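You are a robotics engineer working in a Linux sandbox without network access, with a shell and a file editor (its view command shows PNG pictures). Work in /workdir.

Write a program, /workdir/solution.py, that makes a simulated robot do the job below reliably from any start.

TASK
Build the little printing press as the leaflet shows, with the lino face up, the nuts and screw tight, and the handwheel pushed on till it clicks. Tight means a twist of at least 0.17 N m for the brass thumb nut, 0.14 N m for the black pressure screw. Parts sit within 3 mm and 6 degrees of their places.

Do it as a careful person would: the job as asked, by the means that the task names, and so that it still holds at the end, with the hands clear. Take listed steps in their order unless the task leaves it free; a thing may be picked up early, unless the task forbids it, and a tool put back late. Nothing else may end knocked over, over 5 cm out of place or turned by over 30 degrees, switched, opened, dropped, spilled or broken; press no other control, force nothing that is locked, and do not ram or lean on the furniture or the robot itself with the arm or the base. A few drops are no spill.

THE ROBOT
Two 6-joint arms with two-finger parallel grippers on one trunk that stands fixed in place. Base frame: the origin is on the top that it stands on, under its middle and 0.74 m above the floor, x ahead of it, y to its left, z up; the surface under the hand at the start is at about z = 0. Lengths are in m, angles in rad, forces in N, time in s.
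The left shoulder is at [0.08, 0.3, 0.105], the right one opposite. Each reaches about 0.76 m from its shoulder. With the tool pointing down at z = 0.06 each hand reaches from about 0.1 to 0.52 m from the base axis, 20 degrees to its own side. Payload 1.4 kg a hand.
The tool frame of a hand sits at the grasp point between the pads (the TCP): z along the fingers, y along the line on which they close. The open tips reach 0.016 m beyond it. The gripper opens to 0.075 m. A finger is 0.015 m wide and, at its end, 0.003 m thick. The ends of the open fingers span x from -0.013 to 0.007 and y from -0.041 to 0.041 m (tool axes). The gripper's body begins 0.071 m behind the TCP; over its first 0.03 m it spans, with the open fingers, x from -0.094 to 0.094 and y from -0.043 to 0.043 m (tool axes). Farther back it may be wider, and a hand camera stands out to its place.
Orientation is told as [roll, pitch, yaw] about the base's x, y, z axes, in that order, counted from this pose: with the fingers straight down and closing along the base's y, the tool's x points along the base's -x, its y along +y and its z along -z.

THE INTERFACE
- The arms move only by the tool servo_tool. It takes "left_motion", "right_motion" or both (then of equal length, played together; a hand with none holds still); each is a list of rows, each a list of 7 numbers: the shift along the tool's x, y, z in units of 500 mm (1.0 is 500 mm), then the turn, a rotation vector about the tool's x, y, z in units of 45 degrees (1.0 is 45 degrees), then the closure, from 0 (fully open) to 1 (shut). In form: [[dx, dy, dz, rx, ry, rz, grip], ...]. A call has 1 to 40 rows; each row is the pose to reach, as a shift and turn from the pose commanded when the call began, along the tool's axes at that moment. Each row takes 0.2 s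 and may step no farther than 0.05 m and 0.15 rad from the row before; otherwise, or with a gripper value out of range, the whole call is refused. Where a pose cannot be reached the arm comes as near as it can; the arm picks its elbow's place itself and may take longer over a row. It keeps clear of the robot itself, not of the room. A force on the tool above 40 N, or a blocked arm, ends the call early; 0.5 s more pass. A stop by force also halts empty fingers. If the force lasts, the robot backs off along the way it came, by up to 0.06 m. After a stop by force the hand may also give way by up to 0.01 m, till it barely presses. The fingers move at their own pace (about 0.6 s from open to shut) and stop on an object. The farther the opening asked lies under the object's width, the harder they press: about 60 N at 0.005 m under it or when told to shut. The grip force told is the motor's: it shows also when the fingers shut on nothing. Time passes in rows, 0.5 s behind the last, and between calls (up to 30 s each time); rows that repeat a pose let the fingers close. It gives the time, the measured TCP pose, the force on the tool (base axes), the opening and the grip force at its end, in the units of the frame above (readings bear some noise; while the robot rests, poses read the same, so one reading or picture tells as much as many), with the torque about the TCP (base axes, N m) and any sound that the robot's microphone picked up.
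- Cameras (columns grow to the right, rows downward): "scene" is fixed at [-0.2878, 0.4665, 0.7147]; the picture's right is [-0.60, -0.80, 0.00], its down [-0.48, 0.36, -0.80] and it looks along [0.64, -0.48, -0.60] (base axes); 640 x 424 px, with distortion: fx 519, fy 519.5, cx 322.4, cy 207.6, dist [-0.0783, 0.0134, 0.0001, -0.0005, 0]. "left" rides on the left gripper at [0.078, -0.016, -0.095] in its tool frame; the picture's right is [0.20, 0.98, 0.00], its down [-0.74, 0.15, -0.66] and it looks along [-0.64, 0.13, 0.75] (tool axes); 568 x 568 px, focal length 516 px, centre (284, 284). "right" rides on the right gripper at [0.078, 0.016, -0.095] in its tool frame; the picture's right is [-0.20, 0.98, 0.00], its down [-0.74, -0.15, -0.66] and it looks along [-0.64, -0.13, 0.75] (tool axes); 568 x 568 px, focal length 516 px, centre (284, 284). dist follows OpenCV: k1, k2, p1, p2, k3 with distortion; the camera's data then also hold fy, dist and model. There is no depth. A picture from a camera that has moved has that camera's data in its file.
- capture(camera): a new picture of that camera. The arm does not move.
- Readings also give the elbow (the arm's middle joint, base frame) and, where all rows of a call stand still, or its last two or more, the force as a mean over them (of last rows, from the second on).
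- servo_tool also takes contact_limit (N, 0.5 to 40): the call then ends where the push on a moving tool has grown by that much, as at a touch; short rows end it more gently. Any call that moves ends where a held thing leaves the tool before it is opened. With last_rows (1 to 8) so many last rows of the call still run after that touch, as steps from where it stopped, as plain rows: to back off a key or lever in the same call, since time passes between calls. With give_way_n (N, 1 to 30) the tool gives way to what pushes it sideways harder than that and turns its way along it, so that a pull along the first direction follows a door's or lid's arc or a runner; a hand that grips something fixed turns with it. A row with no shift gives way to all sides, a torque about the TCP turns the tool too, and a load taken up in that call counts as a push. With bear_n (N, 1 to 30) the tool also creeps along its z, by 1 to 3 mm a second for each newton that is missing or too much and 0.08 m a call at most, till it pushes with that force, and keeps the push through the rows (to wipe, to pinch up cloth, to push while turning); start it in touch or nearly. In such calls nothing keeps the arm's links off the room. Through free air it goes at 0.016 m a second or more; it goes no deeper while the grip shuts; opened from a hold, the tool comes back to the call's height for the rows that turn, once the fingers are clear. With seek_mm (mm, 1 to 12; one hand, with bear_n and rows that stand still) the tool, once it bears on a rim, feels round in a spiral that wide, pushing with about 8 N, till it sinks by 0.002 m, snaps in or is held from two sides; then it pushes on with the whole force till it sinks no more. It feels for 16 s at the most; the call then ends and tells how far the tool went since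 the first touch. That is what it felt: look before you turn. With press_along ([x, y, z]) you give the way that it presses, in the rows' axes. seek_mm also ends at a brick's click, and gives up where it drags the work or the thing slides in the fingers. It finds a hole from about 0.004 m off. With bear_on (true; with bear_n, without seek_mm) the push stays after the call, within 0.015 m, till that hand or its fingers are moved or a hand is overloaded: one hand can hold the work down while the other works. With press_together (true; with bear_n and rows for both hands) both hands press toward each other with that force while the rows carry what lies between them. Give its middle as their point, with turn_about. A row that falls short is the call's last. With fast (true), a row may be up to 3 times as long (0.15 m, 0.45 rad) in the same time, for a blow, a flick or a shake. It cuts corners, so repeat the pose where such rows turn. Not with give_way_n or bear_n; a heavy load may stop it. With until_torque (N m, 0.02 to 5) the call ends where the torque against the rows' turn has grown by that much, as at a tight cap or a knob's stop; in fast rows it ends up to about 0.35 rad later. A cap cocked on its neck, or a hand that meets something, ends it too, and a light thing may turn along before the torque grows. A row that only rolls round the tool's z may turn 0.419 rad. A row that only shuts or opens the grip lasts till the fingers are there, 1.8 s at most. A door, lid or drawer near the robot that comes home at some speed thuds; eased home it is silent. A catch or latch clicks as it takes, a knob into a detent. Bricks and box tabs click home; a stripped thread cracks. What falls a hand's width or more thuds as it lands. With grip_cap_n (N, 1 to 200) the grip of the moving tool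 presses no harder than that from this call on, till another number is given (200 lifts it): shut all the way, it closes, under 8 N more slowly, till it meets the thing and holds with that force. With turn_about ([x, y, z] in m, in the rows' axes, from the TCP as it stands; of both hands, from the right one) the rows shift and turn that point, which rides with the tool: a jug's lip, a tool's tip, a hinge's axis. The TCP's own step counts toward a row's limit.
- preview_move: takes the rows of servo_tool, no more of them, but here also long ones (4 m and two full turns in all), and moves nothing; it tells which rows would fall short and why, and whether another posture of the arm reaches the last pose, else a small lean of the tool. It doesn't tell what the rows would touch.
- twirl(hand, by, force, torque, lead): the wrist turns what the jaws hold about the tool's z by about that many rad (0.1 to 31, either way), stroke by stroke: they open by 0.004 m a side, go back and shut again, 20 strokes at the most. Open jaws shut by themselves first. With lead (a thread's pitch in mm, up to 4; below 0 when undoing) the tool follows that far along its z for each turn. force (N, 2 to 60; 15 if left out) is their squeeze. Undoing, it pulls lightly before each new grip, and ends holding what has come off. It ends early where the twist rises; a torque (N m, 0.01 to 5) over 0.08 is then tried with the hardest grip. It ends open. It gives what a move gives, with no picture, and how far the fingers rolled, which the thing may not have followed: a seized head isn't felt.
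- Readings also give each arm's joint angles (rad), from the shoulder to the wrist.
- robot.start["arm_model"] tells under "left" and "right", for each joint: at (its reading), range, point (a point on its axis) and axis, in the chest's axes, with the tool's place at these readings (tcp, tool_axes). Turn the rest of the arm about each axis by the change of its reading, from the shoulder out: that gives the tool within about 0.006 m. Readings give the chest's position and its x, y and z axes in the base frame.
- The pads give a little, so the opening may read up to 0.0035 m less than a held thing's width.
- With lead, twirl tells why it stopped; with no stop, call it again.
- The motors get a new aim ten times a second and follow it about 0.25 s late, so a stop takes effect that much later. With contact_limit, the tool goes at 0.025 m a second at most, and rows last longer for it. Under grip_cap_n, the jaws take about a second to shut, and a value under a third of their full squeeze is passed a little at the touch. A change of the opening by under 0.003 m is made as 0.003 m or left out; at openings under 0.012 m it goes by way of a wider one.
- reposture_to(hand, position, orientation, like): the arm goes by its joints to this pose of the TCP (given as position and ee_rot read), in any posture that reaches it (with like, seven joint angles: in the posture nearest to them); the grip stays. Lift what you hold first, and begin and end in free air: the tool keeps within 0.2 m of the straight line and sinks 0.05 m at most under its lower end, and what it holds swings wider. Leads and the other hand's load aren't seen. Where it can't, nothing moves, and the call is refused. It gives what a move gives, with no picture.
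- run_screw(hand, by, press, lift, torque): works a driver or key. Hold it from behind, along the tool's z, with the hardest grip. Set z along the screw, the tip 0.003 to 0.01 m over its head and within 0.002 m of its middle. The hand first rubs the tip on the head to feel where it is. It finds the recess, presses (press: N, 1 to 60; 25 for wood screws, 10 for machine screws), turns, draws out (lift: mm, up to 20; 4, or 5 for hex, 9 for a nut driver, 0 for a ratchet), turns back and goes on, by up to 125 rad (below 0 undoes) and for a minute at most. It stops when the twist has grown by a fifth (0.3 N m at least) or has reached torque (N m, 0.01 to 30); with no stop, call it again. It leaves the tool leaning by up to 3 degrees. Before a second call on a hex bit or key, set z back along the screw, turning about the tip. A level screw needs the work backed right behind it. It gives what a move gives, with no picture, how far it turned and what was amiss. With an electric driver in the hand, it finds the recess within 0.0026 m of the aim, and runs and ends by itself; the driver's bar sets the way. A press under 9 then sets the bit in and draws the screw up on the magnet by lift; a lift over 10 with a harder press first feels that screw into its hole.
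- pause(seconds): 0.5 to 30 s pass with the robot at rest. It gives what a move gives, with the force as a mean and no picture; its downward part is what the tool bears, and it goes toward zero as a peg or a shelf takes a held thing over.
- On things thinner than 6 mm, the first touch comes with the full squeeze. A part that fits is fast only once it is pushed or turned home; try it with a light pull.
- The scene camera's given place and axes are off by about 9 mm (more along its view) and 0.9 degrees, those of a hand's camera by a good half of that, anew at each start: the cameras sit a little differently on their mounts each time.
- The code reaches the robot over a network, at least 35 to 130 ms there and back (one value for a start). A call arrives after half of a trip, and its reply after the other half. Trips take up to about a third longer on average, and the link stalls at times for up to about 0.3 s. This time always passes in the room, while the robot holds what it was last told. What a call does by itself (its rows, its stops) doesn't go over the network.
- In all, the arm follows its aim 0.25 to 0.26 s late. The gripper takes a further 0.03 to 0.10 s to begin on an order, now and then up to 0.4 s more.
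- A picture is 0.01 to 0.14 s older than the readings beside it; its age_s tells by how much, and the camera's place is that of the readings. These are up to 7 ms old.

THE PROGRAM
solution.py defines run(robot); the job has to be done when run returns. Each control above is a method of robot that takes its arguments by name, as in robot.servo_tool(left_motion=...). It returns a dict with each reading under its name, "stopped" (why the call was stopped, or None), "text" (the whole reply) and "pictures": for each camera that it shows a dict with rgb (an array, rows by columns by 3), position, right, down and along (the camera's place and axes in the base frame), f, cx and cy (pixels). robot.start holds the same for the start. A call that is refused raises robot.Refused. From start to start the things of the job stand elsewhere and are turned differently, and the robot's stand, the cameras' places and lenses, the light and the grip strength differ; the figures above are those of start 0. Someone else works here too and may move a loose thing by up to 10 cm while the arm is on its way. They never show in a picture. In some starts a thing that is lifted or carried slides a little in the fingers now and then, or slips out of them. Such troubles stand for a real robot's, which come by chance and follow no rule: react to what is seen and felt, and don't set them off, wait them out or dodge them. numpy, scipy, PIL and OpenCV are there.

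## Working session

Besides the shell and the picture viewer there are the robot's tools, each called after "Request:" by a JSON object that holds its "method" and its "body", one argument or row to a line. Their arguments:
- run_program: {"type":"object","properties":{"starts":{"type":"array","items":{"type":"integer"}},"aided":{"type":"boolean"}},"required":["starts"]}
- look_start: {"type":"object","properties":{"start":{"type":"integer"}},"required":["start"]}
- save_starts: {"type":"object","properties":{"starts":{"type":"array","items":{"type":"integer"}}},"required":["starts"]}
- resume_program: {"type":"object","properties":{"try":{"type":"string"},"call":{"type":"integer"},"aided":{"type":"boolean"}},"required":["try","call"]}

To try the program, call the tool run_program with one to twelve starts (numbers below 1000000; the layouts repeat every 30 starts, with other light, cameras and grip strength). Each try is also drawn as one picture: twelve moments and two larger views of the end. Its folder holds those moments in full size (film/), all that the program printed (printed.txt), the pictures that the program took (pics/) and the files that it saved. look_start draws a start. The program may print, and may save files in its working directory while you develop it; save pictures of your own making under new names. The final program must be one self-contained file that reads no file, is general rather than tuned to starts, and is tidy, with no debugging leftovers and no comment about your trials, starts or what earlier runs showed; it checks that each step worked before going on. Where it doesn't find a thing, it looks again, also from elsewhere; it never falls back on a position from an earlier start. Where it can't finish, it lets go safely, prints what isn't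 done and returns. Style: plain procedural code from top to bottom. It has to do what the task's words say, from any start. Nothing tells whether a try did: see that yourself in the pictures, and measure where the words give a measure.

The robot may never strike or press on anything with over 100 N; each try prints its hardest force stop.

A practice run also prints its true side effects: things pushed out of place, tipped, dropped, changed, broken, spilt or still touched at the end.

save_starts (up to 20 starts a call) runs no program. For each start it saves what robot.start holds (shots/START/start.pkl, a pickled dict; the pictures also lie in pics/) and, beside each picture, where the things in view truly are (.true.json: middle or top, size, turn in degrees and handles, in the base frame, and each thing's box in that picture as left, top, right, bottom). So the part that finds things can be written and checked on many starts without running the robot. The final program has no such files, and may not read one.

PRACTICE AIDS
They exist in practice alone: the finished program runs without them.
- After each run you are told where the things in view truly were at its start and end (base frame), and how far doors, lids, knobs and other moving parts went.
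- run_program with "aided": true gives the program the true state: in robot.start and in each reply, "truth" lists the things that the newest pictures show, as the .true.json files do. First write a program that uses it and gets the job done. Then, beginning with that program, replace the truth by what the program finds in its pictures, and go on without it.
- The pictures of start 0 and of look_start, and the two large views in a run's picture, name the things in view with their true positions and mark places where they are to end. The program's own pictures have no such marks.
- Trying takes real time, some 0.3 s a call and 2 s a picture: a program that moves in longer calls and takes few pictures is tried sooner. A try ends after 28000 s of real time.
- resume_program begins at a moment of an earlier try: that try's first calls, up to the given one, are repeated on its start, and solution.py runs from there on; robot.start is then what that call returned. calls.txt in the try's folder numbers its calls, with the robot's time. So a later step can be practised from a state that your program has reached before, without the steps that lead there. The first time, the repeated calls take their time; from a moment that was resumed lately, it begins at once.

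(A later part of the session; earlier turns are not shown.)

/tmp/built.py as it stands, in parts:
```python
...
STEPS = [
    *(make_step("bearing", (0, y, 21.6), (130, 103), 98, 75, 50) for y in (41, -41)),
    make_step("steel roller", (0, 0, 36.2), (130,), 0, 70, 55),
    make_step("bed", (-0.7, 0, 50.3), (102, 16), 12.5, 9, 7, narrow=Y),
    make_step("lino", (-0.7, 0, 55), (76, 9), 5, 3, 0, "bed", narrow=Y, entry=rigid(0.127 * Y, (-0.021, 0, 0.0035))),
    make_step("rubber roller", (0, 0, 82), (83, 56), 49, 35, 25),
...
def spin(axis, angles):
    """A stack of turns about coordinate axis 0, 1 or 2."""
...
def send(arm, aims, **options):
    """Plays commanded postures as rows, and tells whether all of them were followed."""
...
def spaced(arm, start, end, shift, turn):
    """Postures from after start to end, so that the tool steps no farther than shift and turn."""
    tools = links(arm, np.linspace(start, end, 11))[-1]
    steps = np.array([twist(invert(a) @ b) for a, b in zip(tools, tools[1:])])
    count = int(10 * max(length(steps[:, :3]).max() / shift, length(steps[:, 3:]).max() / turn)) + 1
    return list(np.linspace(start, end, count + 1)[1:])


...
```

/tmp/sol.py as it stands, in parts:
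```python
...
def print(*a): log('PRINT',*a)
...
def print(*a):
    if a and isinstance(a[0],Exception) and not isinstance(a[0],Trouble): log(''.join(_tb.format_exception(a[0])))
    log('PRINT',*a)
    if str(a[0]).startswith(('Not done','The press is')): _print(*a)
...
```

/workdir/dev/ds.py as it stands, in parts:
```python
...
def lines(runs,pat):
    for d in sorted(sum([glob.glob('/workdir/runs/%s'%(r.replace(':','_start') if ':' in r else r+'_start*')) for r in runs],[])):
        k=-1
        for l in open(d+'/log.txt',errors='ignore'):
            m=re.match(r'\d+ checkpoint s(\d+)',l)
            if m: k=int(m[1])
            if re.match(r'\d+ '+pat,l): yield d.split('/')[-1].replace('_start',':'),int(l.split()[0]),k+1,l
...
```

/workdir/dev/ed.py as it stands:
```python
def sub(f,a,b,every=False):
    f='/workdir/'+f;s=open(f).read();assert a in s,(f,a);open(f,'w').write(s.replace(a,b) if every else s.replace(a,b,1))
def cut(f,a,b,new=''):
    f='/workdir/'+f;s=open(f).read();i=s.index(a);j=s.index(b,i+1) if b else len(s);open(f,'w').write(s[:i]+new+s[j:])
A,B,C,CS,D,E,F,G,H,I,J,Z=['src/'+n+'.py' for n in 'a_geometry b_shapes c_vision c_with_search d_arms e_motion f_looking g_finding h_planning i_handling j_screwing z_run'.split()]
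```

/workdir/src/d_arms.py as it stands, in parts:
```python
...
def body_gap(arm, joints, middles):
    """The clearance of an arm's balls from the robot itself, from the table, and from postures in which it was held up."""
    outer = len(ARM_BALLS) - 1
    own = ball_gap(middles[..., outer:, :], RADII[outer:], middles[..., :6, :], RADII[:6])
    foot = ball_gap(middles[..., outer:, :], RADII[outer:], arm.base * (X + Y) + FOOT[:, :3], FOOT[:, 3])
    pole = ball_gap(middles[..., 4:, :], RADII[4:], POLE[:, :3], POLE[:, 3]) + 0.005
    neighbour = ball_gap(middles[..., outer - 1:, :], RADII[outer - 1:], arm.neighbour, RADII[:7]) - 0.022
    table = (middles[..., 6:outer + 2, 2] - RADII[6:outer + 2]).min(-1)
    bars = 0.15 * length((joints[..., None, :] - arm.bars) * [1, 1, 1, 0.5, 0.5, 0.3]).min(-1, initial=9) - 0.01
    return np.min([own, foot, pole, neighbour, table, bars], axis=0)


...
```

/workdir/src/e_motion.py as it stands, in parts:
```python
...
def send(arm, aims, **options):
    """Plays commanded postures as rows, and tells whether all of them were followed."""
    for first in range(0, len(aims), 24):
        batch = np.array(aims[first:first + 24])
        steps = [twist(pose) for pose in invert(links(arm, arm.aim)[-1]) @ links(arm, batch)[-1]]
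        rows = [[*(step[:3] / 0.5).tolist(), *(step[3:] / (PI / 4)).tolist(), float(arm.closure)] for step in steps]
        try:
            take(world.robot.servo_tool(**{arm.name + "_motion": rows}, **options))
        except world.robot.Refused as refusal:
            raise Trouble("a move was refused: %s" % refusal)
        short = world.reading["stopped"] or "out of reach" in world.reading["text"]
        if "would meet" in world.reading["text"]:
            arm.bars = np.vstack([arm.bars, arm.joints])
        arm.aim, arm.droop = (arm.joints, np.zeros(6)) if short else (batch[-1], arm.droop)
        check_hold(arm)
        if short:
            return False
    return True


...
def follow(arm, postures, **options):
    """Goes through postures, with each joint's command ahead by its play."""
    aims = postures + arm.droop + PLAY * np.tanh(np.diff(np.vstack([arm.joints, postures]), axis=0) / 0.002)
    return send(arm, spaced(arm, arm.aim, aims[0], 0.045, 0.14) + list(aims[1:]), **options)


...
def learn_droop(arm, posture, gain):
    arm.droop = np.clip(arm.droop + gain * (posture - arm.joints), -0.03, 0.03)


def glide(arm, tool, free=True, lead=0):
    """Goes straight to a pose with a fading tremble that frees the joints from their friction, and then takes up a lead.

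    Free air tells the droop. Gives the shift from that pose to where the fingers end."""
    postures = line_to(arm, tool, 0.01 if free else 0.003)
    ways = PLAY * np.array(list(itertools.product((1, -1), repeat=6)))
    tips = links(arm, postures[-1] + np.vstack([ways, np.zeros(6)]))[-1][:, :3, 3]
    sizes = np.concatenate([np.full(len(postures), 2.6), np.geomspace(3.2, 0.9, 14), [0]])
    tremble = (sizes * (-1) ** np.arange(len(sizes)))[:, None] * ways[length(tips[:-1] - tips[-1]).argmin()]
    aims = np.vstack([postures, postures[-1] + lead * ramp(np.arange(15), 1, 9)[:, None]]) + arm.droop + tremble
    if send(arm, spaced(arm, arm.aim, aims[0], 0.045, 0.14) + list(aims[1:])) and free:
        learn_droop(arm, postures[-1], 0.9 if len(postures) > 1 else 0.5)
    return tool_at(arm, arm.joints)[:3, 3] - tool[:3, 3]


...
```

```bash
cd /workdir/dev; export OMP_NUM_THREADS=1 OPENBLAS_NUM_THREADS=1; cp -r ../src /tmp/src_030; python - <<'E'
from ed import *
sub(D,'''    """The clearance of an arm's balls from the robot itself, from the table, and from postures in which it was held up."""
''','''    """The clearance of an arm's balls from the robot, the table, the base's axis, and postures in which it was held up."""
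''')
sub(D,'''    return np.min([own, foot, pole, neighbour, table, bars], axis=0)''',
'''    axis = np.sum((middles[..., outer + 1, :] - arm.base) * spin(2, joints[..., 0])[..., :3, 0], axis=-1) - 0.04
    return np.min([own, foot, pole, neighbour, table, bars, axis], axis=0)''')
sub(E,'''    for first in range(0, len(aims), 24):
''','''    aims = [aim for start, end in zip([arm.aim, *aims], aims) for aim in spaced(arm, start, end, 0.047, 0.145)]
    for first in range(0, len(aims), 24):
''')
sub(E,'''    return send(arm, spaced(arm, arm.aim, aims[0], 0.045, 0.14) + list(aims[1:]), **options)''','''    return send(arm, aims, **options)''')
sub(E,'''    if send(arm, spaced(arm, arm.aim, aims[0], 0.045, 0.14) + list(aims[1:])) and free:''','''    if send(arm, aims) and free:''')
sub(E,'''    arm.droop = np.clip(arm.droop + gain * (posture - arm.joints), -0.03, 0.03)
''','''    """What is too much for a droop tells that the command stands elsewhere than believed, as it may after a stop."""
    droop = arm.droop + gain * (posture - arm.joints)
    arm.droop = droop.clip(-0.03, 0.03)
    arm.aim = arm.aim + arm.droop - droop
''')
E
W=170 ./lg 030:45 250 420 "tap|measure|sunk|PRINT|plan" | head -120
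```

```text
250 tap 1.8 [0.1 -0.2 0] [-1 -0.7 95.4]
251 tap 4 [0.1 -0.2 0] [-1.4 -0.4 95]
253 tap 1.8 [0.3 -0.3 -0] [-0.5 -0.9 96]
254 tap 4 [0.3 -0.3 -0] [-1.4 -0.5 95.1]
257 measure True 0.90/0.63:0.87 0.85/0.71:0.84 [1 41.4 124 0.5 -0.9 2.8] grasp [-11 0.1 36]
260 measure True 0.90/0.64:0.87 0.88/0.71:0.83 [-0.1 42 126.2 0.3 -0.3 0.8] grasp [-11 0.1 35.9]
262 tap 1.8 [-0 0 0] [-0.6 -0.2 95.4]
263 tap 4 [-0 0 0] [-1 0.9 90.3]
267 sunk [-1 0.8 24.6]
276 plan bearing right cost 3.9 w 18 [-4.4 0 36.9 0 157.5 0] 0
293 measure True 0.92/0.77:0.84 0.95/0.60:0.84 [-0.1 -41.6 151.3 0 -0.2 -0] grasp [-3.3 0.2 37.3]
296 measure True 0.86/0.78:0.90 0.91/0.60:0.85 [0.7 -40.9 122.5 0.2 0 0] grasp [-3.5 0.2 37.4]
298 tap 1.8 [-0 0.1 -0] [-0.3 0.3 95.6]
299 tap 4 [-0 0.1 -0] [-0.3 -1 91.5]
304 sunk [0.2 0.2 11]
317 plan steel roller right cost 6.4 w 28 [0 4.3 1.5 -114.9 114.9 22.9] 0
333 measure True 0.83/0.73:0.85 0.63/0.83:0.88 [-0.2 0.1 161.1 -1 0.6 -0.2] grasp [-0.1 4.3 2.2]
336 measure True 0.86/0.73:0.83 0.68/0.86:0.88 [-1 -1 162.5 -0.5 0.7 -0.1] grasp [-0 4.3 2.2]
339 measure True 0.82/0.73:0.88 0.66/0.85:0.88 [-1.2 -0.3 164.9 -0.1 0.4 0.1] grasp [-0 4.2 2.2]
343 sunk [0.3 -0.6 56.2]
350 plan bed right cost 4.2 w 58 [-67.1 -0 12.7 0 135 -0] 0
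368 measure True 0.84/0.92:0.86 0.84/0.87:0.87 [-3.7 -0.2 144.3 -1.1 1 0.5] grasp [-68.8 -0.1 10.4]
371 measure True 0.84/0.92:0.87 0.83/0.87:0.84 [-3.3 -1.1 148 -0.3 0.6 0.1] grasp [-68.8 -0.1 10.4]
376 measure True 0.84/0.92:0.73 0.88/0.53:0.87 [-1.3 0.2 65 -0.1 0.5 0.4] grasp [-68.4 -0.1 10.3]
378 tap 1.8 [0 0 -0] [-5.6 1.1 4]
379 sunk [0.9 1.3 0.7]
386 plan lino left cost 2.2 w 44 [-29.7 -0 16.7 0 127.5 -0] 0
401 measure False 0.93/0.91:0.84 0.53/0.79:0.89 [-21.3 0.4 130.4 -0.2 5.2 -0.2] grasp [-25.3 -0.6 16.8]
406 measure False 0.92/0.91:0.83 0.56/0.62:0.90 [-18.7 0.4 133.6 0 7.1 -0.9] grasp [-26.1 -0.6 16.8]
411 measure True 0.93/0.91:0.87 0.62/0.52:0.86 [-21 -0.1 131.4 0.4 7.9 -1.1] grasp [-25.9 -0.6 16.8]
417 measure True 0.93/0.91:0.76 0.61/0.40:0.89 [-18.4 1 68.4 0 8.4 -1] grasp [-26.5 -0.6 16.9]
420 measure True 0.94/0.91:0.61 0.84/0.45:0.89 [-18.2 -0.8 69.1 0.6 6.8 -0.7] grasp [-25.3 -0.6 16.9]
```

```bash
cd /workdir/dev; W=150 ./lg 030:45 90 250 "tap|measure|sunk|PRINT|plan" | awk '!/tap 1.8/' | head -60; echo; grep -a -n "plan block" /workdir/runs/030_start48/log.txt
```

```text
94 plan bearing left cost 6.1 w 18 [1 -0 21 180 0 0] 12
112 plan bearing right cost 3.2 w 18 [-7.1 0 34.7 0 135 -0] 0
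129 measure True 0.87/0.77:0.76 0.85/0.62:0.87 [-0.2 40.1 150.7 -0.3 0.6 -0.4] grasp [-7.5 0.3 34]
132 measure True 0.93/0.78:0.82 0.82/0.64:0.86 [1 40.9 124.2 -0.2 0.2 -1.2] grasp [-7.3 0.4 34]
135 tap 4 [-0 -0.1 0] [-0.4 0 93.8]
138 tap 4 [0.6 0.1 -0] [-0.4 -0.3 94]
141 tap 4 [0.8 0.2 -0] [-0.5 -0.4 93.8]
144 tap 4 [0.7 0.5 -0] [-0.7 -0.3 93.9]
147 tap 4 [0.9 0.4 -0] [-0.3 0.3 93.9]
150 measure True 0.93/0.75:0.83 0.91/0.63:0.83 [-0.8 40.6 124.3 -0.3 0 -0] grasp [-7.4 0.4 34]
153 tap 4 [-0.1 -0 0] [-1.3 0.6 93.7]
156 tap 4 [0.1 -0.1 -0] [-0.7 -0.1 94.1]
159 tap 4 [0.5 -0.2 -0] [-1.2 0.4 93.9]
162 tap 4 [0.5 -0.2 -0] [-0.8 0.1 94]
165 tap 4 [0.5 -0.2 -0] [3 -0.7 98.9]
168 measure True 0.93/0.78:0.79 0.89/0.63:0.87 [-0.2 39.9 123.8 -0 1.1 -0.2] grasp [-8.2 0.4 34.1]
171 tap 4 [-0.1 -0 0] [-1.3 0.6 93.4]
172 sunk [0.5 -0.7 83.8]
175 measure True 0.93/0.78:0.81 0.91/0.67:0.85 [-1.2 41.3 125 -0.2 -0.1 0] grasp [-8.1 0.4 34.1]
178 tap 4 [-0 -0.1 0] [-1.5 1.3 94]
181 tap 4 [-0 -0.1 0] [-1.2 0.4 93.9]
184 tap 4 [0.1 -0 -0] [-0.8 -0.2 93.8]
187 tap 4 [0.5 0.3 -0] [3.2 0 98.8]
190 tap 4 [0.5 0.3 -0] [-1.1 0.8 93.7]
191 PRINT the bearing does not go in
202 plan bearing right cost 4.7 w 18 [-11.4 -0 36.9 0 157.5 -0] 0
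218 measure True 0.80/0.66:0.84 0.86/0.71:0.80 [-1.8 39.8 149.8 -0.6 1 -0.3] grasp [-11.1 0.2 35.9]
221 measure True 0.80/0.71:0.88 0.79/0.71:0.81 [0.9 40.9 124.1 0.1 0.1 -0] grasp [-11.5 0.2 36.2]
224 tap 4 [0.1 0.1 -0] [-0.3 -0.3 97]
227 tap 4 [0.6 0.5 -0] [2.6 1.7 99.6]
230 tap 4 [0.6 0.5 -0] [-1.2 -0.6 95.4]
233 tap 4 [0.6 0.5 -0] [-0.2 -0.3 96.9]
236 tap 4 [0.5 0.7 -0] [0.1 0.6 96.9]
239 measure True 0.85/0.64:0.88 0.78/0.72:0.86 [-0.4 41.3 124.6 -0.3 -0.7 0.4] grasp [-11.3 0.1 36]
242 tap 4 [-0.1 -0 0] [-1.2 -0.1 94.9]
245 tap 4 [0.2 0.1 -0] [2.6 0.8 98.9]
248 tap 4 [0.2 0.1 -0] [1.4 1 99]

194:339 plan block right cost 5.1 w 18 [-16.9   0.   21.6   0.  127.5   0. ] 0
316:444 plan block left cost 2.2 w 18 [ -9.3   0.   20.4   0.  165.   -0. ] 0
336:476 plan block left cost 2.0 w 18 [ 11.4  -0.   19.3 173.9  -0.  -46.6] 0
```

```bash
cd /workdir/dev; W=150 ./lg 030:48 339 500 "tap|measure|sunk|PRINT|plan" | awk '!/tap 1.8/' | head -50; python - <<'E'
from ds import *
import collections
d=collections.defaultdict(list)
for run,n,k,l in lines(['030'],'tap '):
    v=re.findall(r'\[([^]]*)\]',l);f=float(l.split()[2]);m=np.array(list(map(float,v[1].split())))
    d[STEPS[k].name].append((run[-2:],f,m))
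for k,v in d.items():
    s=next(s for s in STEPS if s.name==k)
    if k in('bearing','block'): v=[x for x in v if x[0] not in ('45','48')]
    print(k,'rim',s.rim*1000,' '.join('%s%s%.0f'%(r if f<2 else '',':' if f<2 else '>',m[2]-s.rim*1000) for r,f,m in v))
E
```

```text
339 plan block right cost 5.1 w 18 [-16.9 0 21.6 0 127.5 0] 0
357 measure True 0.87/0.79:0.69 0.87/0.67:0.88 [0.8 40.9 150.5 -0.3 0.1 0.2] grasp [-16.7 0.2 22.5]
360 measure True 0.75/0.74:0.79 0.93/0.65:0.91 [0.2 39.5 123.2 -0.3 0.7 -2] grasp [-16.1 -0 22.4]
363 measure True 0.83/0.86:0.76 0.91/0.61:0.91 [-1.2 40.9 123.6 -0.1 0.7 -0.4] grasp [-19.1 -0.1 22.3]
366 tap 4 [0 0.1 -0] [-0.6 -0.9 22.6]
369 tap 4 [0.3 0.1 -0] [-0.9 -0.3 24.7]
372 tap 4 [0.5 0.1 -0] [-0.7 0.4 24.1]
375 tap 4 [0.6 0.2 -0] [2.1 1.6 28.6]
378 tap 4 [0.6 0.2 -0] [-0.3 0.4 23.9]
381 measure True 0.86/0.88:0.79 0.93/0.63:0.88 [0 40.6 123.2 -0.2 -0.4 -0.1] grasp [-18.7 -0 22.4]
384 tap 4 [-0.1 -0.1 0] [-0.3 -0.8 22.1]
387 tap 4 [0.1 0.3 -0] [0.3 -0.5 24.5]
390 tap 4 [-0.1 0.7 -0] [-0.4 0.4 23.8]
393 tap 4 [0.8 0.5 -0] [-0.1 0.4 24.1]
396 tap 4 [1.1 0.3 -0] [3.3 2.7 28.8]
399 measure True 0.83/0.86:0.77 0.91/0.63:0.90 [0.4 41.3 126.3 0.2 -0.2 0.1] grasp [-19 -0 22.3]
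402 tap 4 [0 -0.1 0] [-0.4 -0.8 22.6]
405 tap 4 [0.1 0.3 -0] [-0.1 -0.1 23.8]
408 tap 4 [0.6 0.7 -0] [-0.5 0.5 23.8]
411 tap 4 [1 0.1 -0] [0.1 0.1 24.3]
414 tap 4 [1.1 0.3 -0] [3.9 0.6 28.8]
417 measure True 0.85/0.88:0.80 0.88/0.63:0.91 [1.2 41.7 126.6 0 -0.1 -0.4] grasp [-17.7 -0.1 22.3]
420 tap 4 [0.1 -0 -0] [0.6 -0.4 24.7]
423 tap 4 [-0.5 0.3 0] [-0.8 1.1 23.7]
426 tap 4 [-0.6 -0.4 0] [-0.7 0.4 23.9]
429 tap 4 [0.6 0.7 -0] [-0.2 -0.7 24.3]
432 tap 4 [0.6 0.7 -0] [0.6 0.8 24.4]
433 PRINT the block does not go in
444 plan block left cost 2.2 w 18 [-9.3 0 20.4 0 165 -0] 0
461 measure True 0.86/0.58:0.94 0.86/0.69:0.78 [1.8 38.9 152.9 0.2 0 -0.1] grasp [-7.6 -0.2 19.9]
464 measure True 0.85/0.54:0.87 0.78/0.51:0.79 [0.4 40.8 124.5 0.2 0 -0.2] grasp [-7.6 -0.2 19.9]
468 sunk [-0.4 0.3 2.1]
476 plan block left cost 2.0 w 18 [11.4 -0 19.3 173.9 -0 -46.6] 0
492 measure True 0.86/0.55:0.92 0.83/0.66:0.80 [1.3 -42.6 148.6 -0.5 -0.3 179.9] grasp [11.8 0.2 20.5]
495 measure True 0.87/0.57:0.88 0.76/0.39:0.81 [1.2 -40.3 125.3 -0.3 -0.3 -179.8] grasp [11.5 0.1 20.4]
499 sunk [1 1.1 0.2]
bearing rim 98.0 34:-3 >-7 34:-3 >-9 35:-2 >-8 35:-4 >-8 36:-2 >-8 36:-3 >-7 46:-5 46:-4 >-8 47:-2 >-9 47:-2 >-9 49:-4 >-11 49:-5 51:-5 51:-4 >-7 52:-4 >-11 52:-4 >-8
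bed rim 12.5 34:-5 35:-6 36:-4 >-10 45:-8 46:-4 47:-7 48:-8 49:-8 51:-4 52:-5
lino rim 5.0 34:-4 35:-3 36:-4 45:-3 46:-3 47:-6 48:-4 49:-1 >-1 49:-4 51:-4 52:-3
rubber roller rim 49.0 34:-2 >-3 34:-3 >-4 34:-3 >-4 34:-2 >-7 35:-2 >-5 45:-3 >-5 46:-3 >-4 46:-4 >-8 47:-2 >-7 48:-2 >-4 48:-4 >-10 49:-3 >-4 49:-3 >-4 49:-4 >-8 51:-4 >-8 52:-3 >-4
block rim 26.000000000000004 34:-4 >-9 34:-4 >-8 35:-3 >-6 35:-2 >-7 46:-3 >-8 46:-4 >-9 47:-6 47:-3 >-10 49:-4 >-9 49:-3 >-8 51:-3 >-8 51:-4 >-8 52:-5 52:-4 >-6
yoke rim 14.0 34:-1 >-7 35:-3 >-6 45:-6 46:-3 >-10 47:-4 48:-4 49:-4 51:-2 >-12 52:-4
bridge rim 24.0 34:-4 >-8 35:-4 >-8 45:-4 >-8 46:-3 >-9 47:-7 48:-4 >-11 49:-3 >-8 51:-5 52:-4 >-8
nut rim 7.9 34:-2 >-7 34:-3 >-8 35:-4 35:-3 >-7 45:-2 >-7 45:-3 >-9 46:-4 46:-4 47:-5 47:-5 48:-5 48:-5 49:0 >-0 49:-5 49:-1 >-8 51:-3 >-8 51:-5 52:-4 52:-3 >-8
screw rim 10.0 34:-7 34:-5 35:-1 >-2 35:-1 >-4 35:-2 >-2 35:-1 >-4 35:-2 >-2 35:-1 >-11 45:-4 >-11 46:-3 >-11 47:-5 48:-9 48:-1 >-2 48:-1 >-2 48:-0 >-1 48:-1 >-1 48:-0 >-1 48:-1 >-2 48:-1 >-2 48:-1 >-1 48:-0 >-1 48:-0 >-1 48:-1 >-1 48:-1 >-10 49:-6 51:-6 52:-7
handwheel rim 11.0 34:-10 35:-10 >-10 45:-10 45:-6 45:-5 45:-6 45:-7 45:-9 46:-11 >-10 47:-10 48:-10 49:-9 >-10 51:-11 >-10 52:-11 >-10
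```

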